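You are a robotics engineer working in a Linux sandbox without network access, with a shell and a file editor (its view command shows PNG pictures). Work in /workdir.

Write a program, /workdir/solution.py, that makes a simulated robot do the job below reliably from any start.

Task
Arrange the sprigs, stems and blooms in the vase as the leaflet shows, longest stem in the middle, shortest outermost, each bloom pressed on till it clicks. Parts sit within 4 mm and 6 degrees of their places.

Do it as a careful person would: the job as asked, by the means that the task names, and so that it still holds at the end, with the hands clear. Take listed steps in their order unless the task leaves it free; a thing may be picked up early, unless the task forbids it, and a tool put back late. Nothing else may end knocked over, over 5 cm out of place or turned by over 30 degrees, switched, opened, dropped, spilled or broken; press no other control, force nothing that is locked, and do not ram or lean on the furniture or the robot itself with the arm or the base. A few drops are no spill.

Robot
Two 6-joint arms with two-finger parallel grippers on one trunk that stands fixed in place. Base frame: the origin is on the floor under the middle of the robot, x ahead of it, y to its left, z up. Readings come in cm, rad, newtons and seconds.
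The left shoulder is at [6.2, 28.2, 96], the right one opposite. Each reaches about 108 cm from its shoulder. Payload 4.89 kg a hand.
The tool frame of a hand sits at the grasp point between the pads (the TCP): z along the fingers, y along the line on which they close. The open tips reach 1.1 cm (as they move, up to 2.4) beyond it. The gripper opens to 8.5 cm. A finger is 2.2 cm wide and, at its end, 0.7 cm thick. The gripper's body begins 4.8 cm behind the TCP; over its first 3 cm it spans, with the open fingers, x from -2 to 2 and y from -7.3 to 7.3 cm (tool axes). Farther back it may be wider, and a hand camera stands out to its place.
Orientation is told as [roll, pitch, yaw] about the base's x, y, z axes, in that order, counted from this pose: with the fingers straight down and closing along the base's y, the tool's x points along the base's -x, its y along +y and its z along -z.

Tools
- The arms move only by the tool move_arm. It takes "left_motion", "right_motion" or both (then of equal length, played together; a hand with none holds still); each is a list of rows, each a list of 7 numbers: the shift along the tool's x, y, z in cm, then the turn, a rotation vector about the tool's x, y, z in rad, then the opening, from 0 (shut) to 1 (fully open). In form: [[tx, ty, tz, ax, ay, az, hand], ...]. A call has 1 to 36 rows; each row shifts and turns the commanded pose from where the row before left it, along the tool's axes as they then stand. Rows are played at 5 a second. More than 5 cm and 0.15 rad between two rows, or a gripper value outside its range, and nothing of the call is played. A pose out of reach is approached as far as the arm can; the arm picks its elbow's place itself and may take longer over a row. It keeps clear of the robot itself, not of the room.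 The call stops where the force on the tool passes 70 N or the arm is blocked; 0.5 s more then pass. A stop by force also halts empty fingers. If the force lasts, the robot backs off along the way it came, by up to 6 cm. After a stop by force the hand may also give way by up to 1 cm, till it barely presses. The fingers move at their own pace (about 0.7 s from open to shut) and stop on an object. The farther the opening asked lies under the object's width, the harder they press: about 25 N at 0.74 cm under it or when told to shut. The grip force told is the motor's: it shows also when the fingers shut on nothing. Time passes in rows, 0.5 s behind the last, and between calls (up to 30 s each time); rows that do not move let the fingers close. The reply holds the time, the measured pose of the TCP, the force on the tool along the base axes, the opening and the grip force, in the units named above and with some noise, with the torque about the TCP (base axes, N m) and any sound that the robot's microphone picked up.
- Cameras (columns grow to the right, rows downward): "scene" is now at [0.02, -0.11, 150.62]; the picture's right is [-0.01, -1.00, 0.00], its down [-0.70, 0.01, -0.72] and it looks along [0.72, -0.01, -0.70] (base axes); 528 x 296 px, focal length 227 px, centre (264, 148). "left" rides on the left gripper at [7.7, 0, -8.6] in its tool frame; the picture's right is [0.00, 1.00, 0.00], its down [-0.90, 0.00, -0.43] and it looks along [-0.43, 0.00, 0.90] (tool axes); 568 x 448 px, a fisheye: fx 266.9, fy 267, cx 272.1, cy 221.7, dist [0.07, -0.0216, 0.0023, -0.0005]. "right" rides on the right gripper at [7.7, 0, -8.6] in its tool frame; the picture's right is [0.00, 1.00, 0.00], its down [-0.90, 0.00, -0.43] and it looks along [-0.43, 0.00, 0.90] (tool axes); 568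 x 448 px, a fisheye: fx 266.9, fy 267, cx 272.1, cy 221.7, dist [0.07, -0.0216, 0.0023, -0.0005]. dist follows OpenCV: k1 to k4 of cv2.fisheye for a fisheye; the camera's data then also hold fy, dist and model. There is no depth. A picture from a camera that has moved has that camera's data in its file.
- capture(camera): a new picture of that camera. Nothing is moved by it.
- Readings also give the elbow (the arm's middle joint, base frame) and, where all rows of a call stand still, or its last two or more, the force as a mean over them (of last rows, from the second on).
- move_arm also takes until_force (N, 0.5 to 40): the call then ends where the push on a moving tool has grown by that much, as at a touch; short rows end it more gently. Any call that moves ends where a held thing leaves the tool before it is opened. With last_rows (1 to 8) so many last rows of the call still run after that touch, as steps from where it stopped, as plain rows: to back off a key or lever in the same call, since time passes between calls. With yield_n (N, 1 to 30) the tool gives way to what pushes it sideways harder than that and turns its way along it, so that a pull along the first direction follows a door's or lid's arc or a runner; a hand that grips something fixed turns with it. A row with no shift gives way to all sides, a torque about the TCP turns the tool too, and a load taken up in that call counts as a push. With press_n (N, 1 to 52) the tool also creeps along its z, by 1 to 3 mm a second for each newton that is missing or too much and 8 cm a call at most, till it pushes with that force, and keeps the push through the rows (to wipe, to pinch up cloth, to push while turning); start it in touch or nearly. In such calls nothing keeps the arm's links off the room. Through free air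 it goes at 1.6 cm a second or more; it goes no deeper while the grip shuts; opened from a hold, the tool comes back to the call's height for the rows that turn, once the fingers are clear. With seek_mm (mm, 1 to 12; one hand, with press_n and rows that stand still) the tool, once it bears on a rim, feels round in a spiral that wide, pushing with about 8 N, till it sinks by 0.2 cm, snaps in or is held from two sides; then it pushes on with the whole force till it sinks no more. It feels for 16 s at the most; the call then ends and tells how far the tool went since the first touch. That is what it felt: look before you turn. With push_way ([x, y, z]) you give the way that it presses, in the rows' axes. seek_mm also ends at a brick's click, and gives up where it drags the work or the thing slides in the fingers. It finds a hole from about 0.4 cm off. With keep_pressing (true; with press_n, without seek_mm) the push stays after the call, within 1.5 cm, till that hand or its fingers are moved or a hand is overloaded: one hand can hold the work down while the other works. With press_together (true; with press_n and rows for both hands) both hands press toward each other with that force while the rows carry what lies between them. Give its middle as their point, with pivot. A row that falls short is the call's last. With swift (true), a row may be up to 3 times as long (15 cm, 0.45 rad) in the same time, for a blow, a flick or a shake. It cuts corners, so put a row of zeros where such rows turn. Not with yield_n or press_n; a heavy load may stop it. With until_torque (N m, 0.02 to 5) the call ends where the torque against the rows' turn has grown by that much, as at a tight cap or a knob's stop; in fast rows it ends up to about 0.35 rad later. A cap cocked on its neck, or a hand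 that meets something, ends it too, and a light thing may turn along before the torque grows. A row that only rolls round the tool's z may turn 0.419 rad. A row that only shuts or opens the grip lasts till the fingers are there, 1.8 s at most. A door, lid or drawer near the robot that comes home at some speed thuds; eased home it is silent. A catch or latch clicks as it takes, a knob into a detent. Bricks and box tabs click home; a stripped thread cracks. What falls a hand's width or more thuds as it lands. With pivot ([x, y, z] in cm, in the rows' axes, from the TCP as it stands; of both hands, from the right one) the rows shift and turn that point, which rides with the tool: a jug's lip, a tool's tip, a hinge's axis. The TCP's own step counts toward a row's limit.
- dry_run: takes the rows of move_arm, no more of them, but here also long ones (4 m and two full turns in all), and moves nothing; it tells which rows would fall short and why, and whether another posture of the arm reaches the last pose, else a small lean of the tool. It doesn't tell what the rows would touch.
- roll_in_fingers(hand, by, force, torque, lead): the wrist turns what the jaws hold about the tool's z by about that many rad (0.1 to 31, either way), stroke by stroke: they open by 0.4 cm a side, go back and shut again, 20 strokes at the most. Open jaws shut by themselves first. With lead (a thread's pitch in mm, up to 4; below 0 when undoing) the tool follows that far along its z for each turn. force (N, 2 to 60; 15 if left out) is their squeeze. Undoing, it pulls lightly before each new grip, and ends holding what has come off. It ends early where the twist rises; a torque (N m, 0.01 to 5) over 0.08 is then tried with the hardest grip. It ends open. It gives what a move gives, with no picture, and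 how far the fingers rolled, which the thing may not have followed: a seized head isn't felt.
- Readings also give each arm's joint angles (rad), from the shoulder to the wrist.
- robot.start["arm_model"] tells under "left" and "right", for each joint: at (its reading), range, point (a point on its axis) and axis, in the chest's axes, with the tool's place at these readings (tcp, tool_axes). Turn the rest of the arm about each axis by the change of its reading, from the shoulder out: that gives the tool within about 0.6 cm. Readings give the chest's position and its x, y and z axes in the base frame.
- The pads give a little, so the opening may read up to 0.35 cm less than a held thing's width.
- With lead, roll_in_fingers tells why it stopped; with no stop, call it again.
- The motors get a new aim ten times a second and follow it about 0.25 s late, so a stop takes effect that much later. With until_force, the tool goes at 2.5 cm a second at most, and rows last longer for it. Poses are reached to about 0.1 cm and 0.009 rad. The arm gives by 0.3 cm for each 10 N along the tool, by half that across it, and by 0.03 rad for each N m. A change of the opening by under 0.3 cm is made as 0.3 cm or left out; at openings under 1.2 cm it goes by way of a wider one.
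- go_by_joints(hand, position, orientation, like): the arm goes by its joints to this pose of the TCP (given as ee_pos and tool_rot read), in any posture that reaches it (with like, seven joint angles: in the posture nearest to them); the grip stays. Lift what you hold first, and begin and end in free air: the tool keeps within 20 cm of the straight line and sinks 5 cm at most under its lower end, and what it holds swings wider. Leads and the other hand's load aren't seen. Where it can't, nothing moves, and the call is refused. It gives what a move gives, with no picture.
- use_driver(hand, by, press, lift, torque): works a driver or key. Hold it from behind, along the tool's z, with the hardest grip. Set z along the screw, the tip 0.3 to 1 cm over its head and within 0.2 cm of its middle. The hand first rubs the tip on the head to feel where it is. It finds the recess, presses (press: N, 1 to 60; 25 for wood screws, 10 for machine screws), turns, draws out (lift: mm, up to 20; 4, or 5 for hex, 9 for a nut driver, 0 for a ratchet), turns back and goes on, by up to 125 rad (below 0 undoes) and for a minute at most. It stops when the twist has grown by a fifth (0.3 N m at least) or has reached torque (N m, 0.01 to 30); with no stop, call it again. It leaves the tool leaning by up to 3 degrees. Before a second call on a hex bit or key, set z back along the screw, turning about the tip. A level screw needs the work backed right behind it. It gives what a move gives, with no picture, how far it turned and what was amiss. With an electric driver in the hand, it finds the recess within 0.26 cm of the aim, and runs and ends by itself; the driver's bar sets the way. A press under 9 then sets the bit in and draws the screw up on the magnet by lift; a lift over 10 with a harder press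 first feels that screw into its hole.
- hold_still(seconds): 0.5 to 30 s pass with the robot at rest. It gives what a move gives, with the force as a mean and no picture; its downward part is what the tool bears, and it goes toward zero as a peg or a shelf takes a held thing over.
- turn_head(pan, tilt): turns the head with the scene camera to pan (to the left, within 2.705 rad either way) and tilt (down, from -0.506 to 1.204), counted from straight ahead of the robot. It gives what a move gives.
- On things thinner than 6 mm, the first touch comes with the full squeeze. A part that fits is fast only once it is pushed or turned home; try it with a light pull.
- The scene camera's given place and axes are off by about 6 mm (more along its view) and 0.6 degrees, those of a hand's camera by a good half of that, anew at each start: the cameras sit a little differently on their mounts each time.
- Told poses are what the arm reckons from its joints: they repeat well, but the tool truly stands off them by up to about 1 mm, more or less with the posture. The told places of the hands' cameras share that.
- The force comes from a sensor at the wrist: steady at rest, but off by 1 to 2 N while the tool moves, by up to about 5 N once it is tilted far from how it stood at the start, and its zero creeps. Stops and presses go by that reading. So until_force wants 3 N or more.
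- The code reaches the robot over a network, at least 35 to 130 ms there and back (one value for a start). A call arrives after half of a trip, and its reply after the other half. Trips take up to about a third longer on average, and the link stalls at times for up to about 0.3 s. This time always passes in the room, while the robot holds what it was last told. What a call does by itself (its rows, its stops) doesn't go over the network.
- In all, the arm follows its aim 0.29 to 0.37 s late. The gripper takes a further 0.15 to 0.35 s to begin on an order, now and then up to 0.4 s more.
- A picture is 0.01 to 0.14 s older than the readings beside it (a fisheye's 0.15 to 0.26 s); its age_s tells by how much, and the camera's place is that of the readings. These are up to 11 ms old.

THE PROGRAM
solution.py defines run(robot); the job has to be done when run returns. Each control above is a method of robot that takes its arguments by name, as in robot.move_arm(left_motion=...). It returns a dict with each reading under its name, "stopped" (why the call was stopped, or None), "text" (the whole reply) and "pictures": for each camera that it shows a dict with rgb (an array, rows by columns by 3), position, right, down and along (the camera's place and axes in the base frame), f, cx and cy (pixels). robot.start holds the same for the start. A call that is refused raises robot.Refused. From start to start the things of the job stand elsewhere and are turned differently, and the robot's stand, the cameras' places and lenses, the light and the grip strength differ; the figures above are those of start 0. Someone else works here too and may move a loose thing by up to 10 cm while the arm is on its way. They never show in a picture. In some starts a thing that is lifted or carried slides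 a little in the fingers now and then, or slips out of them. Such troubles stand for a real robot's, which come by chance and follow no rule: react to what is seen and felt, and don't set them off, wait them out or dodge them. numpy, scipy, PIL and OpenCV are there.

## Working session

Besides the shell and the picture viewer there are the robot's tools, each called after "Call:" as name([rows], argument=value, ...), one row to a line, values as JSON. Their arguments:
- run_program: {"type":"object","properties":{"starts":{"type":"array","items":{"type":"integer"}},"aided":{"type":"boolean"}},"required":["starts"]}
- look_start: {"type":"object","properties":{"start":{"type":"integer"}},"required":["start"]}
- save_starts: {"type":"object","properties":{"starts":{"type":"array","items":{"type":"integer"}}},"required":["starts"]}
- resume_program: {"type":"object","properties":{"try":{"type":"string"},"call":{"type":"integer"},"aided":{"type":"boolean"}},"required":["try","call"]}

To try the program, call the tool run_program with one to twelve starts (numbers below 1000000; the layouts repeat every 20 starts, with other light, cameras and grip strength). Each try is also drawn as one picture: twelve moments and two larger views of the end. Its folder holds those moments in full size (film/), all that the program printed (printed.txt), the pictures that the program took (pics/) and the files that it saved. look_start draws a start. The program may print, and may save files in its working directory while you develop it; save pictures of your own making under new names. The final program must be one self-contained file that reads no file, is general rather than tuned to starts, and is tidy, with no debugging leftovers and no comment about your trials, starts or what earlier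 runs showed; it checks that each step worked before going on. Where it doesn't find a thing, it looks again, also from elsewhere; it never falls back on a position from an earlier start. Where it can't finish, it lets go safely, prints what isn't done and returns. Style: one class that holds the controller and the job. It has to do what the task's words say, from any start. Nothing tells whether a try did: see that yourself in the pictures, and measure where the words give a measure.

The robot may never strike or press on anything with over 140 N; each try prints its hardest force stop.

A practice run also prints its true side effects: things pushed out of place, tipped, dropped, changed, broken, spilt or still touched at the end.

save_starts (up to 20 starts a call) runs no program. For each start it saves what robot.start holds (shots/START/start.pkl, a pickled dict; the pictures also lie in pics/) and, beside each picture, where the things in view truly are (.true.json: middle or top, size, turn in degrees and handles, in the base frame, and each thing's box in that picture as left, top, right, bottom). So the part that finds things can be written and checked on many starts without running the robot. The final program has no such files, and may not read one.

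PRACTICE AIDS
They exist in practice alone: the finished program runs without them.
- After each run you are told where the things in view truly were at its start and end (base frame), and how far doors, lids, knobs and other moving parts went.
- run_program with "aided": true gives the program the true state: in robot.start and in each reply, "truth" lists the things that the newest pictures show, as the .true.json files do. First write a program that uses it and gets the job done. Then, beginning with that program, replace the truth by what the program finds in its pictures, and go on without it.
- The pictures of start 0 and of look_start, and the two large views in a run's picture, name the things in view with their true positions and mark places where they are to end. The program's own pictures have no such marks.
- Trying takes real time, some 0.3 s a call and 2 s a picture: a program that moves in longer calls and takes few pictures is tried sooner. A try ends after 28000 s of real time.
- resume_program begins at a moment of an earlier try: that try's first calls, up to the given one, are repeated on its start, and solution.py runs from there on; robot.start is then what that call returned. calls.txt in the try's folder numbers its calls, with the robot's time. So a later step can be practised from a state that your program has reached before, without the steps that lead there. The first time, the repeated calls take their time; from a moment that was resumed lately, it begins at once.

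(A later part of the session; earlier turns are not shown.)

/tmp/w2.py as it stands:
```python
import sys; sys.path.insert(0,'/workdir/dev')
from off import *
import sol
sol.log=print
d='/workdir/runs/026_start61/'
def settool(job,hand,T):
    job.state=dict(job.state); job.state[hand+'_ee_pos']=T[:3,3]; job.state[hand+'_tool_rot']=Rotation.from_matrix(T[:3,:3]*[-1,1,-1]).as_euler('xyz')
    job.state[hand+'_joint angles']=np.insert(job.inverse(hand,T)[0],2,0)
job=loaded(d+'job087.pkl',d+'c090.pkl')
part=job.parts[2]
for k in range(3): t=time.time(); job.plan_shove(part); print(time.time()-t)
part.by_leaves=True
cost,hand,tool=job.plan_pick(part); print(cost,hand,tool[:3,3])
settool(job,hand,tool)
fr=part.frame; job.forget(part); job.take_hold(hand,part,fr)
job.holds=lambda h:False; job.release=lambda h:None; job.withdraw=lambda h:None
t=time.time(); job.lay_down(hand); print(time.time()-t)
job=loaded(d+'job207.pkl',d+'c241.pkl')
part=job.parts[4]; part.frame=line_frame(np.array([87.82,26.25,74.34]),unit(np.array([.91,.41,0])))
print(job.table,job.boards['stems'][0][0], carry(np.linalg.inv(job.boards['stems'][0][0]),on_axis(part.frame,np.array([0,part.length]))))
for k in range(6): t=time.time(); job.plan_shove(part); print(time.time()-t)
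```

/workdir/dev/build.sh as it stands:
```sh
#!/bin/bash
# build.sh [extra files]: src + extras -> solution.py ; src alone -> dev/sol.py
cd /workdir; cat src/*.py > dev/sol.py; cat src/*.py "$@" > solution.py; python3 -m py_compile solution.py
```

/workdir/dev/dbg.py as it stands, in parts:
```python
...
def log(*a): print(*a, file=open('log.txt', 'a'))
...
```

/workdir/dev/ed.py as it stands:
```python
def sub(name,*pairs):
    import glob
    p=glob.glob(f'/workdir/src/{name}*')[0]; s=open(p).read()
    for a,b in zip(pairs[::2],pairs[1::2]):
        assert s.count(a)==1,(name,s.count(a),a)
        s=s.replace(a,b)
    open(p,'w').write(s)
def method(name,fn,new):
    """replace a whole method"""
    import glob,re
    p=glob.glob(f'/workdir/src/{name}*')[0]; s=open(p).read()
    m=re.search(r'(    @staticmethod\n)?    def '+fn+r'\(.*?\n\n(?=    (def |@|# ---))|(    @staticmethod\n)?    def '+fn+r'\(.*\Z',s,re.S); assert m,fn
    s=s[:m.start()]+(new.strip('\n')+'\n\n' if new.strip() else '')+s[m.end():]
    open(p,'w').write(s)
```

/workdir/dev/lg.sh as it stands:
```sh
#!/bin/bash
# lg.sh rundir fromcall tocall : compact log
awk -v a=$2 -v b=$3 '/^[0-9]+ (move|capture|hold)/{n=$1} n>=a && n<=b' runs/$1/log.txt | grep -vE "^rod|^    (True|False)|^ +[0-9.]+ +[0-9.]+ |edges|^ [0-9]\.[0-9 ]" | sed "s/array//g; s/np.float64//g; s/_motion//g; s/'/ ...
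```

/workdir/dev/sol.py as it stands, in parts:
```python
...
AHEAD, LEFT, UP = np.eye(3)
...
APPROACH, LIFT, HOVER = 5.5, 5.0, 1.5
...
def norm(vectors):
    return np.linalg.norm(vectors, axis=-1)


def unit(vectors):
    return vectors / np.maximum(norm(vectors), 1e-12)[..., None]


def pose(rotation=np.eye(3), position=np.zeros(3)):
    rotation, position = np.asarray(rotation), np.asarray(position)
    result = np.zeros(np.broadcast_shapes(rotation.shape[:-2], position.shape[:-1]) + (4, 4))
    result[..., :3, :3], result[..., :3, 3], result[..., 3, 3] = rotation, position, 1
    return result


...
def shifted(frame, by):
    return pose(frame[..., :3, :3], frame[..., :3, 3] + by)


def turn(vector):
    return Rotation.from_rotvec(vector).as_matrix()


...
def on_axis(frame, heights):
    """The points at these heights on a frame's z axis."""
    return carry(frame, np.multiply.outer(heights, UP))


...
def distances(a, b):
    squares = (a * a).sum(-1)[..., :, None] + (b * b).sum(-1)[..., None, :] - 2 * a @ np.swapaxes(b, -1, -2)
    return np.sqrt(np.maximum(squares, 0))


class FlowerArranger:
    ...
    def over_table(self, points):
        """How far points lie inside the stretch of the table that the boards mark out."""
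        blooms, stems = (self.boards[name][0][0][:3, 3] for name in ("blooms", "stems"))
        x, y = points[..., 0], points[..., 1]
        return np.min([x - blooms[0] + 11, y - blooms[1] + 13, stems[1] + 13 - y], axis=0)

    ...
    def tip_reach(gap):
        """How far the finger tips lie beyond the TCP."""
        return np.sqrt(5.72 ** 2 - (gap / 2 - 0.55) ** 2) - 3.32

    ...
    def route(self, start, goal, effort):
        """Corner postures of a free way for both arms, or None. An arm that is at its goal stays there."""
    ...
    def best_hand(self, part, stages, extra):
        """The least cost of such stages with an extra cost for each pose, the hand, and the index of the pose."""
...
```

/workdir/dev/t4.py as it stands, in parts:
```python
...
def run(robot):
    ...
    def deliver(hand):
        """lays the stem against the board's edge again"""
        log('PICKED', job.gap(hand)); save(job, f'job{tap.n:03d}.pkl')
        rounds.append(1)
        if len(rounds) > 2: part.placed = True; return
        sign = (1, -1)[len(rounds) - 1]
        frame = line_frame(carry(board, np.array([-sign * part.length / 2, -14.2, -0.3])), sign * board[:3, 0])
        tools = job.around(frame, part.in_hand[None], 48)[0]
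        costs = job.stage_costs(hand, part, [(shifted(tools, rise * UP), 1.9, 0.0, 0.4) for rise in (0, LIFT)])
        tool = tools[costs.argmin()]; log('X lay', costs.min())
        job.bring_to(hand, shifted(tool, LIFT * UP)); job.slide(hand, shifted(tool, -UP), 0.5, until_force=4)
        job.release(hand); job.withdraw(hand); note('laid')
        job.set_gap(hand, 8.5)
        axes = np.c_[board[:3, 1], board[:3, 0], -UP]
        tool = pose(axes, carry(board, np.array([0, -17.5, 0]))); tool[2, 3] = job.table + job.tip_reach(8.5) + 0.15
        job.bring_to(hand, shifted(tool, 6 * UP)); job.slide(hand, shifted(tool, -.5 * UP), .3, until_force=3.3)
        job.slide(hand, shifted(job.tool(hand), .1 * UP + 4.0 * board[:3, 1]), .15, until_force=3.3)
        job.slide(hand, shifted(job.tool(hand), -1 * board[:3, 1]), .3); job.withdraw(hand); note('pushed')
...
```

```bash
cd /workdir && dev/lg.sh 027_start61 0 100 200 | grep -v capture | grep -E "^X|SHOVE|PLAN|PICKED|until|gap 0\.[0-9]+ 2|found"; sed -i "s/log('PICKED', job.gap(hand)); save(job, f'job{tap.n:03d}.pkl')/log('PICKED', job.gap(hand))/" dev/t4.py
```

```text
 found short [87.82 26.24 74.33] [0.91 0.41 0.01] (([87.78, 26.22, 74.33]), ([0.91, 0.41, 0.01]), (0.9915966386554622))
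PLAN short [87.78 26.22 74.33] [0.91 0.41 0.01] inf left [88.55 27.8 74.35] [ 0.81 -0.58 0.01]
X before short flower stem [92.8, 28.5, 74.3] -65.0 90 [ -6.08 -13.05 -0.19]
X before stem board [94.9, 42.7, 75.2] -74.0 0 [-0.15 0.02 0.71]
SHOVE left 3.767651484613193 top 0 veer [-0.28] aside [0.29] [ 0. -0. -0.] [7.67 1.14 0. ] 2.5720284203401516
14 move t 591.7 {left: 1} | l [89.99, 32.47, 86.28] [-0.448, 0.101, 0.672] F[0.5, 0.5, -1.0] gap 0.0 23.3 
15 move t 594.9 {left: 12} | l [86.45, 25.92, 82.09] [0.0, -0.007, 1.995] F[0.4, 0.9, 0.6] gap 0.0 23.4 
16 move t 597.4 {left: 5, until_force: 5} | l [86.47, 26.0, 77.87] [-0.002, 0.002, 1.995] F[-0.3, 0.8, 0.6] gap 0.0 23.3 
17 move t 603.7 {left: 30, until_force: 3.3} | l [86.44, 26.01, 76.48] [0.0, 0.0, 1.995] F[0.6, 1.3, 0.8] gap 0.0 23.1 STOP28
18 move t 607.6 {left: 16, until_force: 6} | l [94.15, 27.16, 76.59] [0.0, 0.0, 1.995] F[-0.5, 0.6, -0.2] gap 0.0 22.7 
19 move t 609.4 {left: 5} | l [94.18, 27.18, 82.01] [-0.002, 0.002, 1.995] F[-0.2, 1.0, -0.4] gap 0.0 23.3 
20 hold t 610.4 {seconds: 0.5} | l [94.18, 27.15, 82.06] [0.0, 0.0, 1.995] F[-0.2, 1.0, -0.4] gap 0.0 23.2 | r [56.51, -33.55, 113.41] [-0.017, -0.199, -0.002] F[0.6, 0.1, 0.2] gap 1.89 0.1 
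X after short flower stem [99.4, 30.5, 74.3] -67.0 90 [ 0.81 -12.95 -0.19]
X after stem board [94.9, 42.7, 75.2] -74.0 0 [-0.15 0.02 0.71]
 found short [94.23 28.26 74.36] [0.92 0.39 0.01] (([94.43, 28.35, 74.37]), ([0.92, 0.39, 0.01]), (0.9829059829059829))
PLAN short [94.43 28.35 74.37] [0.92 0.39 0.01] inf left [95.23 29.91 74.39] [ 0.8 -0.6 0.01]
X before short flower stem [99.4, 30.5, 74.3] -67.0 90 [ 0.81 -12.95 -0.19]
X before stem board [94.9, 42.7, 75.2] -74.0 0 [-0.15 0.02 0.71]
SHOVE left 5.997326659253233 top 1 veer [-0.04] aside [-1.19] [ 0.01 -0.39 -0. ] [-9.77 -3.79 -0. ] 3.855536295399627
36 move t 646.7 {left: 1} | l [94.14, 27.07, 86.16] [-0.38, -0.294, 1.553] F[-0.5, 1.9, -0.3] gap 0.0 23.4 
37 move t 648.8 {left: 7} | l [105.48, 32.19, 82.45] [-0.365, 0.141, 1.948] F[-0.4, 1.5, -0.2] gap 0.0 23.0 
38 move t 651.2 {left: 5, until_force: 5} | l [105.48, 32.21, 78.35] [-0.365, 0.141, 1.948] F[-0.3, 1.4, -0.4] gap 0.0 23.1 
39 move t 658.1 {left: 31, until_force: 3.3} | l [105.59, 32.27, 76.61] [-0.372, 0.145, 1.946] F[-0.1, 1.3, 0.9] gap 0.0 23.5 STOP31
40 move t 663.1 {left: 21, until_force: 6} | l [95.94, 28.46, 76.72] [-0.373, 0.145, 1.946] F[0.1, 1.8, -0.6] gap 0.0 23.2 
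41 move t 664.9 {left: 5} | l [96.01, 28.46, 82.24] [-0.372, 0.145, 1.946] F[0.0, 1.2, -0.6] gap 0.0 23.4 
42 hold t 665.9 {seconds: 0.5} | l [96.02, 28.46, 82.24] [-0.372, 0.145, 1.946] F[-0.3, 1.4, -0.4] gap 0.0 23.1 | r [56.49, -33.56, 113.39] [-0.017, -0.199, -0.002] F[1.0, 0.0, -1.1] gap 1.89 0.0 
X after short flower stem [90.7, 26.8, 74.3] -66.0 90 [ -8.57 -14.11 -0.19]
X after stem board [94.9, 42.7, 75.2] -74.0 0 [-0.15 0.02 0.71]
 found short [85.73 24.52 74.34] [0.91 0.41 0. ] (([85.74, 24.52, 74.32]), ([0.91, 0.41, 0.01]), (1.0))
PLAN short [85.74 24.52 74.32] [0.91 0.41 0.01] 8.60019840726979 left [89.06 26.01 76.49] [ 0. 0. -1.]
52 move t 688.8 {left: 6, until_force: 7} | l [89.01, 25.99, 76.54] [-0.004, -0.005, 0.424] F[-0.2, 0.6, 0.7] gap 1.89 0.2 
53 move t 690.6 {left: 9, until_force: 3.3} | l [89.02, 25.99, 76.49] [-0.002, -0.005, 0.424] F[0.1, 1.0, 1.6] gap 1.89 0.0 STOP6
54 move t 692.1 {left: 1} | l [89.01, 25.99, 76.49] [-0.004, -0.005, 0.424] F[-0.1, 0.8, 1.0] gap 0.57 27.1 
55 move t 693.8 {left: 5} | l [89.01, 25.97, 81.49] [-0.004, -0.005, 0.424] F[0.3, 0.7, 0.4] gap 0.57 26.8 
PICKED 0.57
```

```bash
cd /workdir && python3 - <<'E'
import sys; sys.path.insert(0,'/workdir/dev')
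from ed import *
method('80','plan_shove','''
    def plan_shove(self, rod):
        """The cost, the hand, and the tool's first pose and way that best push a lying rod lengthwise into the open."""
        count, uniform = 8000, self.random.uniform
        from_top, facing = self.random.integers(2, size=count), self.random.choice([-1, 1], (count, 1))
        rears, fronts = (on_axis(rod.frame, rod.length * ends) for ends in (from_top, 1 - from_top))
        along, far = unit((fronts - rears) * [1, 1, 0]), uniform(4, 16, (count, 1))
        leans = 0.8 * uniform(-1, 1, (count, 3)) ** 3 * [1, 1, 0]
        axes = turn(leans) @ np.stack([facing * np.cross(UP, along), facing * along, 0 * along - UP], -1)
        asides = uniform(-1.2, 1.2, count) + uniform(-0.2, 0.2, (2, count))
        first, last = (pose(axes, rears + gone * along - 0.1 * UP)
                       @ pose(position=-np.c_[aside, 0.7 * facing, np.full(count, self.tip_reach(0))])
                       for gone, aside in zip((-0.6, far), asides))
        ways = (last - first)[:, :3, 3] * [1, 1, 0]

        def leeway(starts, distances):
            points = starts[:, None] + distances[..., None] * along[:, None]
            return self.leeway(np.insert(points, 3, 0.0, -1), [rod])

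        room = np.maximum(leeway(rears, far + 2), leeway(fronts, far - 2))
        costs = 2 * np.maximum(3 - room, 0) + 12 * np.maximum(-leeway(fronts, far * np.linspace(0, 1, 12)), 0)
        costs += 2 * np.maximum(3 - self.over_table(fronts + ways), 0) + 0.1 * norm(ways)
        costs += (asides ** 4).mean(0) + 3 * norm(leans) + uniform(0, 1, count)
        stages = [(shifted(first, share * ways + rise * UP), 0.0, -0.1, 0.0)
                  for share, rise in ((0, 0), (0, APPROACH), (0.15, 0), (0.4, 0), (0.7, 0), (1, 0), (1, APPROACH))]
        cost, hand, best = self.best_hand(rod, stages, costs)
        log('SHOVE', hand, cost, 'top', from_top[best], 'aside', asides[:, best[0]], leans[best], ways[best], room[best])
        return cost, hand, first[best], ways[best]
''')
E
sed -i 's/def leeway(starts, distances)/def leeway(starts, gone)/; s/starts\[:, None\] + distances\[..., None\]/starts[:, None] + gone[..., None]/' src/80_job.py; python3 /tmp/w2.py | grep -v LAY; dev/build.sh dev/dbg.py dev/t4.py
```

```text
SHOVE right 11.851085684452048 top 1 aside [1.01 0.93] [ 0.21 -0.79 -0.  ] [-11.66  -1.37  -0.  ] 3.3186369913535767
0.6578381061553955
SHOVE right 12.252692399991513 top 1 aside [0.65 0.96] [ 0.14 -0.79 -0.  ] [-10.35  -0.82   0.  ] 2.254917633813856
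0.502204179763794
SHOVE right 6.439532156916497 top 1 aside [-0.63 -0.39] [ 0.11 -0.74  0.  ] [-4.76 -0.28  0.  ] 2.6463814692785697
0.6508960723876953
2.4105391177797406 right [101.5   -4.59  77.33]
15.862188577651978
74.03576203085065 [[ 0.96 -0.28  0.   95.05]
 [ 0.28  0.96  0.   42.72]
 [ 0.    0.    1.   74.49]
 [ 0.    0.    0.    1.  ]] [[-11.49 -13.84  -0.15]
 [ -0.31 -12.22  -0.15]]
SHOVE left 5.0677192621619165 top 1 aside [-1.33 -1.01] [ 0.   -0.11  0.  ] [-5.9  -2.31 -0.  ] 5.70214676820593
2.4127533435821533
SHOVE left 4.21685788347346 top 1 aside [-1.22 -1.  ] [ 0.   -0.16  0.  ] [-6.6  -2.72 -0.  ] 6.299149885093948
2.2563581466674805
SHOVE left 5.150655236383001 top 1 aside [-1.15 -1.19] [ 0.   -0.19  0.  ] [-5.33 -2.45  0.  ] 5.259860974327919
2.47533917427063
SHOVE left 5.063608615390476 top 1 aside [-1.26 -1.05] [ 0.08 -0.28  0.  ] [-6.37 -2.65 -0.  ] 6.243379531752022
2.393826723098755
SHOVE left 4.508618338588249 top 1 aside [1.29 0.95] [-0.  -0.2  0. ] [-5.57 -2.13 -0.  ] 5.34317927583109
2.411217451095581
SHOVE left 4.915785915122069 top 1 aside [1.2  1.04] [ 0.01 -0.18 -0.  ] [-5.77 -2.43 -0.  ] 5.628499486794787
2.3408703804016113
```

Call:
resume_program(try="026_start61", call=236, aided=true)

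```text
start 61: the program crashed; ended at 623 s after 28 calls; force stops 0; side effects: sl stem0 is still touched; picture: runs/028_start61/film.png
truly, at the start (base frame, cm): blue and white vase middle [85.8, 9.7, 77.2], turned -39.0 degrees; short flower stem middle [96.2, 38.3, 76.4], turned -74.0 degrees; medium flower stem middle [92.5, 51.3, 76.4], turned -74.0 degrees; long flower stem middle [94.9, 42.7, 76.4], turned -74.0 degrees; medium flower stem middle [97.4, 34.0, 76.4], turned -74.0 degrees; short flower stem middle [93.7, 47.0, 76.4], turned -74.0 degrees; leaf sprig middle [99.1, -4.6, 75.2], turned 7.0 degrees; leaf sprig middle [95.2, -18.1, 80.4], turned -159.0 degrees; leaf sprig middle [95.1, -25.9, 80.3], turned -134.0 degrees; pink bloom middle [86.9, -21.5, 76.8], turned 176.0 degrees; yellow bloom middle [78.0, -6.0, 76.8], turned -148.0 degrees; orange bloom middle [87.4, -13.5, 76.8], turned 176.0 degrees; purple bloom middle [83.5, -28.3, 76.8], turned -172.0 degrees; red bloom middle [75.3, -15.5, 75.5], turned 73.0 degrees; bloom board middle [87.6, -17.5, 75.5], turned -94.0 degrees
truly, at the end (base frame, cm): blue and white vase middle [85.8, 9.7, 77.2], turned -39.0 degrees; short flower stem middle [89.3, 27.4, 79.2], turned -68.0 degrees; medium flower stem middle [92.4, 51.3, 76.4], turned -74.0 degrees; long flower stem middle [94.9, 42.7, 76.4], turned -74.0 degrees; medium flower stem middle [97.4, 34.0, 76.4], turned -74.0 degrees; short flower stem middle [80.7, 16.1, 82.1], turned -159.0 degrees; leaf sprig middle [89.5, 4.0, 81.9], turned 148.0 degrees; leaf sprig middle [79.9, 11.5, 81.9], turned 133.0 degrees; leaf sprig middle [84.7, 8.3, 81.9], turned -146.0 degrees; pink bloom middle [86.8,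 -21.8, 76.8], turned 176.0 degrees; yellow bloom middle [78.0, -6.3, 76.8], turned -148.0 degrees; orange bloom middle [87.4, -13.8, 76.8], turned 176.0 degrees; purple bloom middle [83.4, -28.5, 76.8], turned -172.0 degrees; red bloom middle [75.0, -15.9, 75.6], turned 69.0 degrees; stem board middle [94.9, 42.7, 75.2], turned -74.0 degrees; flower leaflet middle [121.6, -1.5, 87.3], turned -89.0 degrees
  r = _umath_linalg.det(a, signature=signature)
Traceback (most recent call last):
  File "solution.py", line 2129, in run
    job.do_step(part)
    ~~~~~~~~~~~^^^^^^
  File "solution.py", line 2024, in do_step
    self.deliver(hand)
    ~~~~~~~~~~~~^^^^^^
  File "solution.py", line 2120, in deliver
    job.bring_to(hand, shifted(tool, LIFT * UP)); job.slide(hand, shifted(tool, -UP), 0.5, until_force=4)
    ~~~~~~~~~~~~^^^^^^^^^^^^^^^^^^^^^^^^^^^^^^^^
  File "solution.py", line 529, in bring_to
    return self.bring(hand, self.inverse(hand, tool)[0])
           ~~~~~~~~~~^^^^^^^^^^^^^^^^^^^^^^^^^^^^^^^^^^^
  File "solution.py", line 526, in bring
    return self.travel({hand: joints}, rest=2)
           ~~~~~~~~~~~^^^^^^^^^^^^^^^^^^^^^^^^
  File "solution.py", line 509, in travel
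    corners = self.route(start, goal, effort)
  File "solution.py", line 461, in route
    if free(start, goal):
       ~~~~^^^^^^^^^^^^^
  File "solution.py", line 458, in free
    line = free_part(a, b)
  File "solution.py", line 450, in free_part
    line = self.spaced(a, b, 3)
  File "solution.py", line 438, in spaced
    cost = np.maximum(cost, turn_between(tools[:-1], tools[1:]) / ROW_TURN)
                            ~~~~~~~~~~~~^^^^^^^^^^^^^^^^^^^^^^^
  File "solution.py", line 106, in turn_between
    return Rotation.from_matrix(np.swapaxes(a[..., :3, :3], -1, -2) @ b[..., :3, :3]).magnitude()
           ~~~~~~~~~~~~~~~~~~~~^^^^^^^^^^^^^^^^^^^^^^^^^^^^^^^^^^^^^^^^^^^^^^^^^^^^^^
  File "scipy/spatial/transform/_rotation.pyx", line 1159, in scipy.spatial.transform._rotation.Rotation.from_matrix
numpy.linalg.LinAlgError: SVD did not converge
```

```bash
cd /workdir && dev/lg.sh 028_start61 0 100 200 | grep -v capture | grep -E "^X|SHOVE|PLAN|PICKED|until|gap 0\.[0-9]+ 2|found"; python3 - <<'E'
import sys; sys.path.insert(0,'/workdir/dev')
from ed import *
sub('20','''        corners = self.route(start, goal, effort)
''','''        corners = self.route(start, goal, effort) if np.isfinite(goal).all() else None
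''')
E
sed -i 's/-14.2, -0.3\]/-14.6, 0.2]/; s/np.array(\[0, -17.5, 0\])/np.array([0, -17.7, 0])/; s/4.0 \* board/4.1 * board/' dev/t4.py; dev/build.sh dev/dbg.py dev/t4.py
```

```text
 found short [97.03 30.45 74.61] [-0.91 -0.41 -0.02] (([87.75, 26.24, 74.42]), ([0.91, 0.41, 0.02]), (1.0))
PLAN short [87.75 26.24 74.42] [0.91 0.41 0.02] inf left [88.51 27.82 74.44] [ 0.81 -0.58 0.01]
X before short flower stem [92.8, 28.5, 74.3] -65.0 90 [ -6.08 -13.05 -0.19]
X before stem board [94.9, 42.7, 75.2] -74.0 0 [-0.15 0.02 0.71]
SHOVE left 5.283962552279216 top 1 aside [-1.25 -1.21] [-0.15 -0.19 -0. ] [-6.11 -2.73 -0. ] 6.117779901197792
8 move t 578.9 {left: 1} | l [91.99, 30.11, 96.11] [0.087, 0.244, 2.389] F[0.0, 1.3, -0.8] gap 0.0 23.4 
9 move t 580.9 {left: 6} | l [99.23, 30.66, 82.59] [-0.11, 0.213, 1.984] F[0.3, 1.1, -0.7] gap 0.0 23.1 
10 move t 583.3 {left: 5, until_force: 5} | l [99.35, 30.67, 78.49] [-0.11, 0.213, 1.984] F[-0.3, 1.3, -0.2] gap 0.0 23.6 
11 move t 590.2 {left: 31, until_force: 3.3} | l [99.25, 30.53, 76.65] [-0.11, 0.213, 1.984] F[0.8, 0.8, 1.6] gap 0.0 23.1 
12 move t 593.8 {left: 14, until_force: 6} | l [93.09, 27.84, 76.68] [-0.11, 0.213, 1.984] F[0.5, 1.5, -0.3] gap 0.0 23.2 
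13 move t 595.6 {left: 5} | l [93.06, 27.85, 82.15] [-0.11, 0.213, 1.984] F[0.1, 0.9, -0.7] gap 0.0 23.7 
14 hold t 596.6 {seconds: 0.5} | l [93.07, 27.85, 82.16] [-0.11, 0.213, 1.984] F[-0.1, 1.4, -1.0] gap 0.0 23.5 | r [56.5, -33.57, 113.41] [-0.017, -0.199, -0.002] F[0.5, -0.3, -0.3] gap 1.89 0.0 
X after short flower stem [89.4, 27.4, 74.3] -68.0 90 [ -9.65 -13.17 -0.19]
X after stem board [94.9, 42.7, 75.2] -74.0 0 [-0.15 0.02 0.71]
 found short [93.91 29.24 74.42] [-0.93 -0.38 -0. ] (([84.33, 25.34, 74.43]), ([0.93, 0.38, 0. ]), (1.0))
PLAN short [84.33 25.34 74.43] [0.93 0.38 0. ] 6.8286540298298535 left [87.7 26.72 76.59] [ 0. 0. -1.]
25 move t 618.8 {left: 6, until_force: 7} | l [87.82, 26.76, 76.53] [0.002, 0.0, 0.386] F[0.2, 1.2, 0.7] gap 1.89 0.1 
26 move t 620.1 {left: 9, until_force: 3.3} | l [87.82, 26.76, 76.48] [0.002, -0.002, 0.386] F[-0.1, 0.6, 1.1] gap 1.89 0.1 STOP4
27 move t 621.5 {left: 1} | l [87.82, 26.77, 76.5] [0.002, -0.002, 0.386] F[-0.2, 0.8, 0.9] gap 0.57 27.3 
28 move t 623.2 {left: 5} | l [87.79, 26.74, 81.47] [0.002, -0.002, 0.386] F[0.1, 0.8, -0.4] gap 0.57 26.9 
PICKED 0.57
X lay inf
```

Call:
resume_program(try="026_start61", call=236, aided=true)

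```text
start 61: the program ran to its end; ended at 903 s after 138 calls; force stops 0; side effects: none; picture: runs/029_start61/film.png
truly, at the start (base frame, cm): blue and white vase middle [85.8, 9.7, 77.2], turned -39.0 degrees; short flower stem middle [96.2, 38.3, 76.4], turned -74.0 degrees; medium flower stem middle [92.5, 51.3, 76.4], turned -74.0 degrees; long flower stem middle [94.9, 42.7, 76.4], turned -74.0 degrees; medium flower stem middle [97.4, 34.0, 76.4], turned -74.0 degrees; short flower stem middle [93.7, 47.0, 76.4], turned -74.0 degrees; leaf sprig middle [99.1, -4.6, 75.2], turned 7.0 degrees; leaf sprig middle [95.2, -18.1, 80.4], turned -159.0 degrees; leaf sprig middle [95.1, -25.9, 80.3], turned -134.0 degrees; pink bloom middle [86.9, -21.5, 76.8], turned 176.0 degrees; yellow bloom middle [78.0, -6.0, 76.8], turned -148.0 degrees; orange bloom middle [87.4, -13.5, 76.8], turned 176.0 degrees; purple bloom middle [83.5, -28.3, 76.8], turned -172.0 degrees; red bloom middle [75.3, -15.5, 75.5], turned 73.0 degrees; bloom board middle [87.6, -17.5, 75.5], turned -94.0 degrees
truly, at the end (base frame, cm): blue and white vase middle [85.7, 9.6, 77.2], turned -38.0 degrees; short flower stem middle [91.6, 28.0, 74.3], turned -74.0 degrees; medium flower stem middle [92.4, 51.3, 76.4], turned -74.0 degrees; long flower stem middle [94.9, 42.7, 76.4], turned -74.0 degrees; medium flower stem middle [97.4, 34.0, 76.4], turned -74.0 degrees; short flower stem middle [80.4, 16.0, 82.1], turned -152.0 degrees; leaf sprig middle [89.5, 4.0, 81.9], turned 149.0 degrees; leaf sprig middle [79.8, 11.4, 81.9], turned 133.0 degrees; leaf sprig middle [84.6, 8.2, 81.9], turned -145.0 degrees; pink bloom middle [86.8, -21.8, 76.8],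 turned 176.0 degrees; yellow bloom middle [78.0, -6.3, 76.8], turned -148.0 degrees; orange bloom middle [87.4, -13.8, 76.8], turned 176.0 degrees; purple bloom middle [83.4, -28.5, 76.8], turned -172.0 degrees; red bloom middle [75.0, -15.9, 75.6], turned 69.0 degrees; stem board middle [94.9, 42.7, 75.2], turned -74.0 degrees; flower leaflet middle [121.6, -1.5, 87.3], turned -89.0 degrees
real 506 sim 902.7 3
```

```bash
cd /workdir && dev/lg.sh 029_start61 0 200 200 | grep -v capture | grep -E "^X|SHOVE|PLAN|PICKED|until|gap 0\.[0-9]+ 2|found|LOST" | grep -v "stem board"
```

```text
 found short [87.49 26.1 74.33] [0.91 0.41 0.01] (([87.79, 26.22, 74.32]), ([0.91, 0.41, 0.01]), (0.9915254237288136))
PLAN short [87.79 26.22 74.32] [0.91 0.41 0.01] inf left [88.55 27.81 74.34] [ 0.81 -0.58 0.01]
X before short flower stem [92.8, 28.5, 74.3] -65.0 90 [ -6.08 -13.05 -0.19]
SHOVE left 5.300202125176999 top 1 aside [-1.06 -1.09] [ 0.27 -0.53 -0. ] [-6.06 -2.78 -0. ] 6.072215774809465
14 move t 590.6 {left: 1} | l [94.45, 39.42, 84.99] [-0.789, 0.038, 0.494] F[0.5, 1.0, -1.4] gap 0.0 23.3 
15 move t 594.8 {left: 17} | l [98.44, 29.77, 82.18] [-0.592, -0.03, 2.006] F[-0.7, 1.8, -1.7] gap 0.0 23.4 
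16 move t 597.2 {left: 5, until_force: 5} | l [98.44, 29.78, 77.99] [-0.592, -0.03, 2.006] F[-0.7, 1.6, -0.9] gap 0.0 23.2 
17 move t 601.7 {left: 30, until_force: 3.3} | l [98.41, 29.85, 77.18] [-0.594, -0.031, 2.006] F[0.0, 2.2, -0.2] gap 0.0 23.1 STOP20
18 move t 603.5 {left: 5} | l [98.43, 29.86, 82.63] [-0.592, -0.03, 2.005] F[-0.2, 2.4, -1.3] gap 0.0 23.3 
19 hold t 604.5 {seconds: 0.5} | l [98.43, 29.86, 82.62] [-0.592, -0.03, 2.005] F[-0.3, 1.9, -1.5] gap 0.0 23.5 | r [56.52, -33.56, 113.4] [-0.017, -0.199, -0.002] F[0.9, 0.5, -0.2] gap 1.89 0.2 
X after short flower stem [92.8, 28.5, 74.3] -65.0 90 [ -6.08 -13.05 -0.19]
 found short [87.8 26.25 74.39] [0.91 0.41 0.01] (([87.78, 26.23, 74.39]), ([0.91, 0.41, 0.01]), (0.9831932773109243))
PLAN short [87.78 26.23 74.39] [0.91 0.41 0.01] 10.840872509510612 left [89.7 26.79 76.54] [-0.05 0.12 -0.99]
36 move t 644.6 {left: 6, until_force: 7} | l [89.71, 26.76, 77.17] [0.131, -0.007, 0.426] F[-0.1, 0.7, 2.2] gap 1.89 0.1 STOP6
 found short [97.2 30.52 74.38] [-0.91 -0.41 -0.01] (([87.8 , 26.27, 74.28]), ([0.91, 0.41, 0.01]), (1.0))
PLAN short [87.8 26.27 74.28] [0.91 0.41 0.01] inf left [88.57 27.85 74.3 ] [ 0.81 -0.58 0.01]
X before short flower stem [92.8, 28.5, 74.3] -65.0 90 [ -6.08 -13.05 -0.19]
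SHOVE left 3.985706078685855 top 1 aside [1.23 0.87] [ 0.03 -0.18 0. ] [-7.22 -2.86 -0. ] 5.807602884416502
45 move t 667.0 {left: 1} | l [89.36, 16.3, 95.8] [-0.55, 0.604, -2.887] F[-0.6, 1.4, -0.2] gap 0.0 22.9 
46 move t 670.8 {left: 15} | l [99.31, 30.29, 82.36] [0.18, -0.042, -1.147] F[0.2, 0.4, 0.3] gap 0.0 23.2 
47 move t 673.2 {left: 5, until_force: 5} | l [99.31, 30.31, 78.12] [0.18, -0.04, -1.147] F[0.4, 0.9, 0.1] gap 0.0 23.4 
48 move t 679.9 {left: 31, until_force: 3.3} | l [99.35, 30.25, 76.56] [0.183, -0.052, -1.149] F[-0.3, 1.2, 1.1] gap 0.0 23.0 STOP30
49 move t 683.8 {left: 16, until_force: 6} | l [92.14, 27.3, 76.68] [0.185, -0.052, -1.147] F[0.0, 1.9, 0.3] gap 0.0 23.1 
50 move t 685.5 {left: 5} | l [92.14, 27.3, 82.17] [0.183, -0.052, -1.149] F[-0.3, 1.6, -0.7] gap 0.0 23.1 
51 hold t 686.6 {seconds: 0.5} | l [92.13, 27.3, 82.18] [0.183, -0.052, -1.149] F[-0.6, 1.1, -0.9] gap 0.0 23.2 | r [56.52, -33.56, 113.4] [-0.017, -0.199, -0.002] F[0.6, 0.1, 0.1] gap 1.89 0.1 
X after short flower stem [86.9, 26.4, 74.3] -66.0 90 [-12.33 -13.44 -0.19]
 found short [81.97 24.16 74.33] [0.91 0.41 0.01] (([81.99, 24.16, 74.34]), ([0.91, 0.41, 0.01]), (1.0))
PLAN short [81.99 24.16 74.34] [0.91 0.41 0.01] 8.218466510680823 left [85.31 25.64 76.52] [ 0.01 0. -1. ]
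61 move t 712.6 {left: 6, until_force: 7} | l [85.32, 25.67, 76.51] [0.002, -0.007, 0.416] F[0.3, 0.5, 0.4] gap 1.89 0.0 
62 move t 714.2 {left: 9, until_force: 3.3} | l [85.33, 25.68, 76.5] [0.002, -0.005, 0.415] F[0.7, 1.1, 1.4] gap 1.89 0.0 STOP5
63 move t 715.8 {left: 1} | l [85.32, 25.67, 76.52] [0.002, -0.005, 0.415] F[0.3, 0.8, 1.4] gap 0.57 26.7 
64 move t 717.3 {left: 5} | l [85.33, 25.69, 81.41] [0.002, -0.007, 0.415] F[-0.4, 0.9, 0.3] gap 0.0 23.4 stopped in row 5 (left hand): the held thing left the tool; the commanded pose is now the meas
PICKED 0.0
X lay 0.9803352134499383
65 move t 719.3 {left: 6} | l [97.06, 28.4, 81.83] [-0.129, 0.002, 0.276] F[-0.2, 0.6, -0.3] gap 0.0 23.5 
66 move t 722.6 {left: 13, until_force: 4} | l [97.03, 28.38, 76.51] [-0.129, 0.002, 0.276] F[-0.2, 0.8, 1.5] gap 0.0 23.5 STOP13
X laid short flower stem [86.9, 26.5, 74.3] -63.0 90 [-12.31 -13.35 -0.19]
71 move t 731.7 {left: 29, until_force: 3.3} | l [97.68, 27.96, 79.51] [-0.087, -0.03, -0.26] F[0.1, 1.2, 0.8] gap 8.53 0.1 [left hand out of reach, approached as far as the arm can: row 11 (row 11: j
72 move t 738.1 {left: 28, until_force: 3.3} | l [96.41, 31.81, 79.66] [-0.087, -0.03, -0.26] F[0.1, 0.2, 0.0] gap 8.53 0.0 
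X pushed short flower stem [86.9, 26.5, 74.3] -63.0 90 [-12.31 -13.35 -0.19]
 found short [91.3 28.66 74.41] [-0.9 -0.44 -0.01] (([81.97, 24.03, 74.28]), ([0.89, 0.45, 0.01]), (1.0))
PLAN short [81.97 24.03 74.28] [0.89 0.45 0.01] 8.993322114309208 left [85.21 25.64 76.48] [ 0.01 0.01 -1. ]
85 move t 768.1 {left: 6, until_force: 7} | l [85.12, 25.57, 76.5] [-0.003, -0.009, 0.463] F[0.2, 0.4, 1.4] gap 1.89 0.0 
86 move t 769.5 {left: 9, until_force: 3.3} | l [85.13, 25.57, 76.5] [-0.002, -0.009, 0.463] F[0.5, 0.3, 1.6] gap 1.84 0.0 STOP4
87 move t 770.9 {left: 1} | l [85.12, 25.57, 76.5] [-0.002, -0.009, 0.461] F[-0.2, 0.4, 0.9] gap 0.51 26.8 
88 move t 772.8 {left: 5} | l [85.15, 25.55, 81.45] [-0.002, -0.009, 0.461] F[0.8, 1.1, 0.6] gap 0.51 26.8 
PICKED 0.51
X lay inf
89 move t 776.6 {left: 36, until_force: 4} | l [90.9, 27.14, 79.33] [-0.218, -1.152, 0.608] F[0.0, 2.3, -2.8] gap 0.51 26.6 STOP16
X laid short flower stem [95.6, 28.2, 74.3] -70.0 90 [ -3.47 -14.11 -0.19]
X laid bloom board [87.6, -17.8, 75.5] -94.0 0 [-23.84 -56.12 1.01]
94 move t 790.6 {left: 36, until_force: 3.3} | l [95.97, 25.4, 76.42] [0.199, -0.297, -0.885] F[-0.2, 1.0, -1.0] gap 8.48 0.1 [hardest press of base, trunk or arm so far: 82 N]
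95 move t 792.5 {left: 14, until_force: 3.3} | l [97.04, 25.51, 76.06] [0.15, -0.203, -1.002] F[0.5, 0.9, 0.1] gap 8.48 0.1 STOP6
96 move t 798.8 {left: 28, until_force: 3.3} | l [95.92, 29.55, 76.23] [0.15, -0.204, -1.002] F[0.7, 1.0, -0.5] gap 8.48 0.0 [hardest press of base, trunk or arm so far: 82 N]
X pushed short flower stem [95.4, 29.1, 74.3] -76.0 90 [ -3.42 -13.19 -0.19]
 found short [90.08 27.83 74.36] [0.97 0.24 0. ] (([90.1 , 27.83, 74.35]), ([0.97, 0.24, 0.01]), (1.0))
PLAN short [90.1 27.83 74.35] [0.97 0.24 0.01] inf left [91.15 29.24 74.36] [ 0.69 -0.72 0. ]
X before short flower stem [95.4, 29.1, 74.3] -76.0 90 [ -3.42 -13.19 -0.19]
SHOVE left 2.6400174378244357 top 1 aside [0.43 0.29] [-0.06 -0.35 -0. ] [-8.56 -1.93 -0. ] 5.155750515401787
108 move t 826.5 {left: 1} | l [93.27, 24.48, 95.87] [-0.157, 0.3, -2.414] F[-0.2, 1.7, -1.0] gap 0.0 23.3 [hardest press of base, trunk or arm so far: 82 N]
109 move t 829.5 {left: 11} | l [101.61, 30.58, 82.3] [0.336, -0.138, -1.358] F[0.0, 1.5, -0.6] gap 0.0 23.6 [hardest press of base, trunk or arm so far: 82 N]
110 move t 831.9 {left: 5, until_force: 5} | l [101.53, 30.52, 78.2] [0.327, -0.143, -1.356] F[0.1, 1.2, -0.5] gap 0.0 23.3 [hardest press of base, trunk or arm so far: 82 N]
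111 move t 838.5 {left: 32, until_force: 3.3} | l [101.5, 30.54, 76.62] [0.327, -0.141, -1.356] F[0.3, 1.0, 0.5] gap 0.0 23.4 STOP30
112 move t 841.9 {left: 18, until_force: 6} | l [95.86, 29.29, 76.96] [0.325, -0.143, -1.356] F[-0.4, 1.2, 1.3] gap 0.0 23.2 STOP14
113 move t 843.7 {left: 5} | l [95.9, 29.35, 82.24] [0.327, -0.143, -1.356] F[-0.1, 1.6, -1.1] gap 0.0 23.7 [hardest press of base, trunk or arm so far: 82 N]
114 hold t 844.7 {seconds: 0.5} | l [95.9, 29.36, 82.23] [0.327, -0.143, -1.356] F[0.1, 1.7, -1.0] gap 0.0 23.3 | r [56.51, -33.6, 113.37] [-0.017, -0.199, -0.002] F[1.0, 0.0, -0.5] gap 1.89 0.1 [hard
X after short flower stem [91.4, 27.7, 74.3] -73.0 90 [ -7.65 -13.43 -0.19]
 found short [96.12 29.17 74.37] [-0.96 -0.29 -0. ] (([86.2 , 26.15, 74.32]), ([0.96, 0.29, 0.01]), (1.0))
PLAN short [86.2 26.15 74.32] [0.96 0.29 0.01] 8.87802109441641 left [88.1 26.73 76.48] [ 0.01 0. -1. ]
124 move t 870.9 {left: 6, until_force: 7} | l [88.05, 26.74, 77.36] [0.003, -0.014, 0.297] F[-0.1, 0.0, 1.5] gap 1.89 0.0 STOP6
 found short [86.11 26.11 74.32] [0.96 0.29 0.01] (([86.11, 26.1 , 74.31]), ([0.96, 0.29, 0.01]), (1.0))
PLAN short [86.11 26.1 74.31] [0.96 0.29 0.01] 9.058441290177587 left [88.01 26.68 76.47] [ 0.01 0. -1. ]
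134 move t 896.7 {left: 6, until_force: 7} | l [87.99, 26.71, 76.51] [0.002, -0.008, 0.292] F[0.6, 1.0, 0.4] gap 1.89 0.1 [hardest press of base, trunk or arm so far: 82 N]
135 move t 898.2 {left: 9, until_force: 3.3} | l [87.99, 26.71, 76.49] [0.0, -0.008, 0.292] F[0.6, 1.4, 0.7] gap 1.89 0.0 STOP5
136 move t 899.6 {left: 1} | l [87.99, 26.71, 76.49] [0.002, -0.008, 0.292] F[0.3, 1.2, 0.3] gap 0.51 27.3 [hardest press of base, trunk or arm so far: 82 N]
137 move t 901.3 {left: 5} | l [88.06, 26.71, 81.5] [0.004, -0.002, 0.291] F[0.6, 1.1, -0.5] gap 0.51 27.0 [hardest press of base, trunk or arm so far: 82 N]
PICKED 0.51
```

```bash
cd /workdir; cat /tmp/v12.py; python3 /tmp/v12.py | tail -120; for s in 60 62 63 64 65 66 67 68 69; do echo "== $s"; dev/sm.sh 026_start$s | grep -E "pink|red|yellow|purple|orange" | cut -c1-400; done
```

```text
import glob,re,numpy as np
rows=[]
for d in sorted(glob.glob('/workdir/runs/02[456]_start*')):
    st={}; cur=None; touches=0
    for l in open(d+'/log.txt'):
        m=re.match(r'LEAN (\w+) \[([^\]]*)\]',l)
        if l.startswith(('NUDGE','   ENTER','PUSH')): touches+=1
        if m:
            cur=m[1]; lean=np.array(m[2].split(),float)[:2]; s=st.setdefault(cur,{})
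            if 'after' in s and touches>s['t']:
                fell=np.linalg.norm(lean)>0.38
                if fell or not s.get('done'):
                    rows.append((cur,s['after']@s['way'],s['before'],fell,(lean@s['way'])/np.linalg.norm(lean),d[-2:]))
                s['done']=True
                if fell: s.clear()
            if 'way' in s and 'after' not in s:
                if np.linalg.norm(lean)<0.3: s['after']=lean; s['t']=touches
                else: s.clear()
            s['last']=np.linalg.norm(lean)
        m=re.match(r'NUDGE \w+ \S+ awry \S+ \[([^\]]*)\]',l)
        if m: st[cur]={'way':np.array(m[1].split(),float)[:2],'before':st[cur]['last']}
for grp in (('pink','red'),('yellow','purple'),('orange',)):
    r=[x for x in rows if x[0] in grp]
    print(grp,len(r),'fell',sum(x[3] for x in r),'cos',np.sort([round(x[4],1) for x in r if x[3]]))
    for lo,hi in ((-.4,-.1),(-.1,-.03),(-.03,.03),(.03,.1),(.1,.4)):
        q=[x for x in r if lo<=x[1]<hi]; print('   ',lo,hi,len(q),'back',sum(x[3] and x[4]<-.5 for x in q),'other',sum(x[3] and x[4]>=-.5 for x in q))
('pink', 'red') 48 fell 13 cos [-1.  -1.  -1.  -0.9 -0.9 -0.7 -0.3 -0.   0.2  0.5  0.6  0.8  0.9]
    -0.4 -0.1 3 back 2 other 0
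    -0.1 -0.03 5 back 0 other 1
    -0.03 0.03 10 back 2 other 2
    0.03 0.1 13 back 2 other 0
    0.1 0.4 17 back 0 other 4
('yellow', 'purple') 68 fell 20 cos [-1.  -1.  -1.  -1.  -1.  -1.  -0.9 -0.8 -0.7 -0.7 -0.6 -0.6 -0.6 -0.5
 -0.   0.   0.1  0.2  0.5  0.9]
    -0.4 -0.1 6 back 2 other 0
    -0.1 -0.03 5 back 0 other 1
    -0.03 0.03 13 back 3 other 1
    0.03 0.1 22 back 6 other 3
    0.1 0.4 22 back 2 other 2
('orange',) 22 fell 12 cos [-1.  -1.  -1.  -1.  -0.9 -0.7 -0.5 -0.1 -0.   0.2  0.2  0.7]
    -0.4 -0.1 3 back 2 other 0
    -0.1 -0.03 5 back 4 other 0
    -0.03 0.03 1 back 1 other 0
    0.03 0.1 4 back 0 other 1
    0.1 0.4 9 back 0 other 4
== 60
201 pink: P0.3r A2 0.42 L0.05
231 red: P0.3r A2 0.47 L0.01
329 yellow: P0.3l A2 0.6 L0.53 n L0.07
365 purple: P0.2r A2 0.58 L0.41 n L0.41 n L0.06
451 orange: P2.7r Hinf HO Hinf HO A2 0.54 NOCLICK PUSH0.3 L0.74 n L0.20 | 522 pink L0.05 | 527 red L0.13 | 531 yellow L0.40 n TIP L0.18 | 557 purple L0.49 n L0.09 | 572 orange L0.23 | 585 pink L0.02 | 589 red L0.10 | 593 yellow L0.15 | 597 purple L0.12 | 601 orange L0.25
== 62
189 pink: P0.3r A2 0.55 L0.17
215 red: P0.8l A2 0.48 L0.13
319 yellow: P0.2l A2 0.52 L0.49 n L0.07
361 purple: P0.6l A2 0.58 L0.51 n L0.12
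437 orange: P0.6l A2x A4 0.5 L0.58 n L0.08 | 485 pink L0.23 | 489 red L0.05 | 493 yellow L0.56 n L0.04 | 508 purple L0.02 | 512 orange L0.66 n L0.10 | 542 pink L0.19 | 547 red L0.04 | 551 yellow L0.02 | 555 purple L0.07 | 559 orange L0.11
== 63
197 pink: P0.5r A2 0.56 L0.02
228 red: P0.6l A2 0.65 L0.06
328 yellow: P0.3l A2 -0.1 -0.12 0.47 L0.50 n L0.11
386 purple: P1.1l A2 A4 0.61 L0.23
450 orange: P0.6l A2 0.61 L0.64 n L0.17 | 492 pink L0.20 | 496 red L0.09 | 500 yellow L0.53 n L0.59 n L0.10 | 527 purple L0.13 | 531 orange L0.09 | 544 pink L0.10 | 549 red L0.16 | 553 yellow L0.15 | 557 purple L0.16 | 561 orange L0.09
== 64
181 pink: P0.2r A2 0.48 L0.04
208 red: P0.6l A2 A4 0.54 L0.09
321 yellow: P0.2l A2 A4 0.52 L0.01
356 purple: P0.7r A2 0.52 L0.51 n L0.11
433 orange: P0.6r A2 A2 -0.23 -0.23 -0.24 -0.25 0.32 -0.24 -0.24 A2 0.52 L0.68 n L0.28 n L0.20 | 531 pink L0.05 | 535 red L0.52 n L0.54 n TIP L0.53 n L0.37 n TIP L0.51 | 597 yellow L0.31 n L0.13 | 611 purple L0.10 | 615 orange L0.20 | 628 pink L0.09 | 632 red L0.52 n TIP L0.49 n L0.06 | 661 yellow L0.13 | 665 purple L0.07 | 669 orange L0.26 | 683 pink L0.10 | 687 red L0.12 | 691 yellow L0.22 | 696
== 65
191 pink: P0.7r A2 0.56 L0.40 n L0.04
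233 red: P1.0l A2 0.49 L0.07
334 yellow: P1.5l A2 0.5 L0.51 n L0.23
370 purple: P0.2r A2 0.54 L0.04
430 orange: P1.4r A2 0.4 NOCLICK PUSH0.3 L0.49 n L0.20 | 482 pink L0.13 | 487 red L0.41 n L0.27 n L0.32 n L0.27 n L0.09 | 539 yellow L0.64 n L0.14 | 554 purple L0.05 | 558 orange L0.54 n L0.10 | 586 pink L0.23 | 590 red L0.07 | 594 yellow L0.04 | 599 purple L0.11 | 603 orange L0.04
== 66
180 pink: P0.3r A2 0.59 L0.37 n L0.04
218 red: P0.6l A2 0.61 L0.25
296 yellow: P0.3l A2 0.49 L0.40 n L0.11
337 purple: P0.7r A2 0.45 L0.46 n L0.05
398 orange: P0.6l A2 0.44 L0.09 | 435 pink L0.06 | 439 red L0.66 n TIP L0.57 n L0.17 | 469 yellow L0.08 | 473 purple L0.08 | 477 orange L0.48 n L0.12 | 503 pink L0.04 | 507 red L0.07 | 511 yellow L0.10 | 516 purple L0.06 | 520 orange L0.03
== 67
156 pink: P0.7r A2 0.62 L0.08
184 red: P0.3r A2 0.56 L0.09
283 yellow: P0.3l A2 0.53 L0.51 n L0.03
320 purple: P0.4r A2 -0.11 0.51 L0.49 n L0.10
382 orange: P0.6l A2 0.5 L0.17 | 412 pink L0.54 n L0.06 | 427 red L0.06 | 431 yellow L0.65 n L0.04 | 447 purple L0.00 | 451 orange L0.71 n L0.08 | 474 pink L0.05 | 478 red L0.07 | 482 yellow L0.66 n L0.07 | 500 purple L0.08 | 504 orange L0.98 n L0.28 n L0.79 n L0.06 | 551 pink L0.05 | 555 red L0.08 | 559 yellow L0.67 n L0.02 | 575 purple L0.20 | 579 orange L0.75 n L0.77 n L0.02 | 615 pink L0.04 | 
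== 68
168 pink: P0.6r A2 0.56 L0.42 n L0.06
204 red: P0.6l A2 0.64 L0.04
302 yellow: P0.2l A2 0.53 L0.27 n L0.03
338 purple: P1.1r A2 0.51 L0.52 n L0.55 n L0.16
415 orange: P1.0l A2 0.48 L0.67 n L0.12 | 466 pink L0.02 | 475 red L0.05 | 479 yellow L0.33 n TIP L0.59 n L0.19 | 513 purple L0.09 | 517 orange L0.17 I-purple0.8 | 530 pink L0.02 | 534 red L0.09 | 538 yellow L0.23 | 542 purple L0.16 | 546 orange L0.26
== 69
214 pink: P0.7r A2 -0.13 -0.14 0.41 L0.45 n L0.27 n L0.19
275 red: P0.3r A2x A4 0.57 L0.37 n L0.43 n L0.15
419 yellow: P0.3l A2 0.57 L0.13
444 purple: P0.3r A2x A4x APART A2 0.49 L0.55 n L0.23
544 orange: P0.6l A2 A4 0.53 L0.84 n L0.09 | 591 pink L0.57 n L0.06 | 606 red L0.00 | 610 yellow L0.09 | 614 purple L0.10 | 618 orange L0.13 | 631 pink L0.03 | 640 red L0.10 | 644 yellow L0.08 | 648 purple L0.16 | 652 orange L0.06/tmp/v12.py:13: RuntimeWarning: invalid value encountered in scalar divide
  rows.append((cur,s['after']@s['way'],s['before'],fell,(lean@s['way'])/np.linalg.norm(lean),d[-2:]))
```

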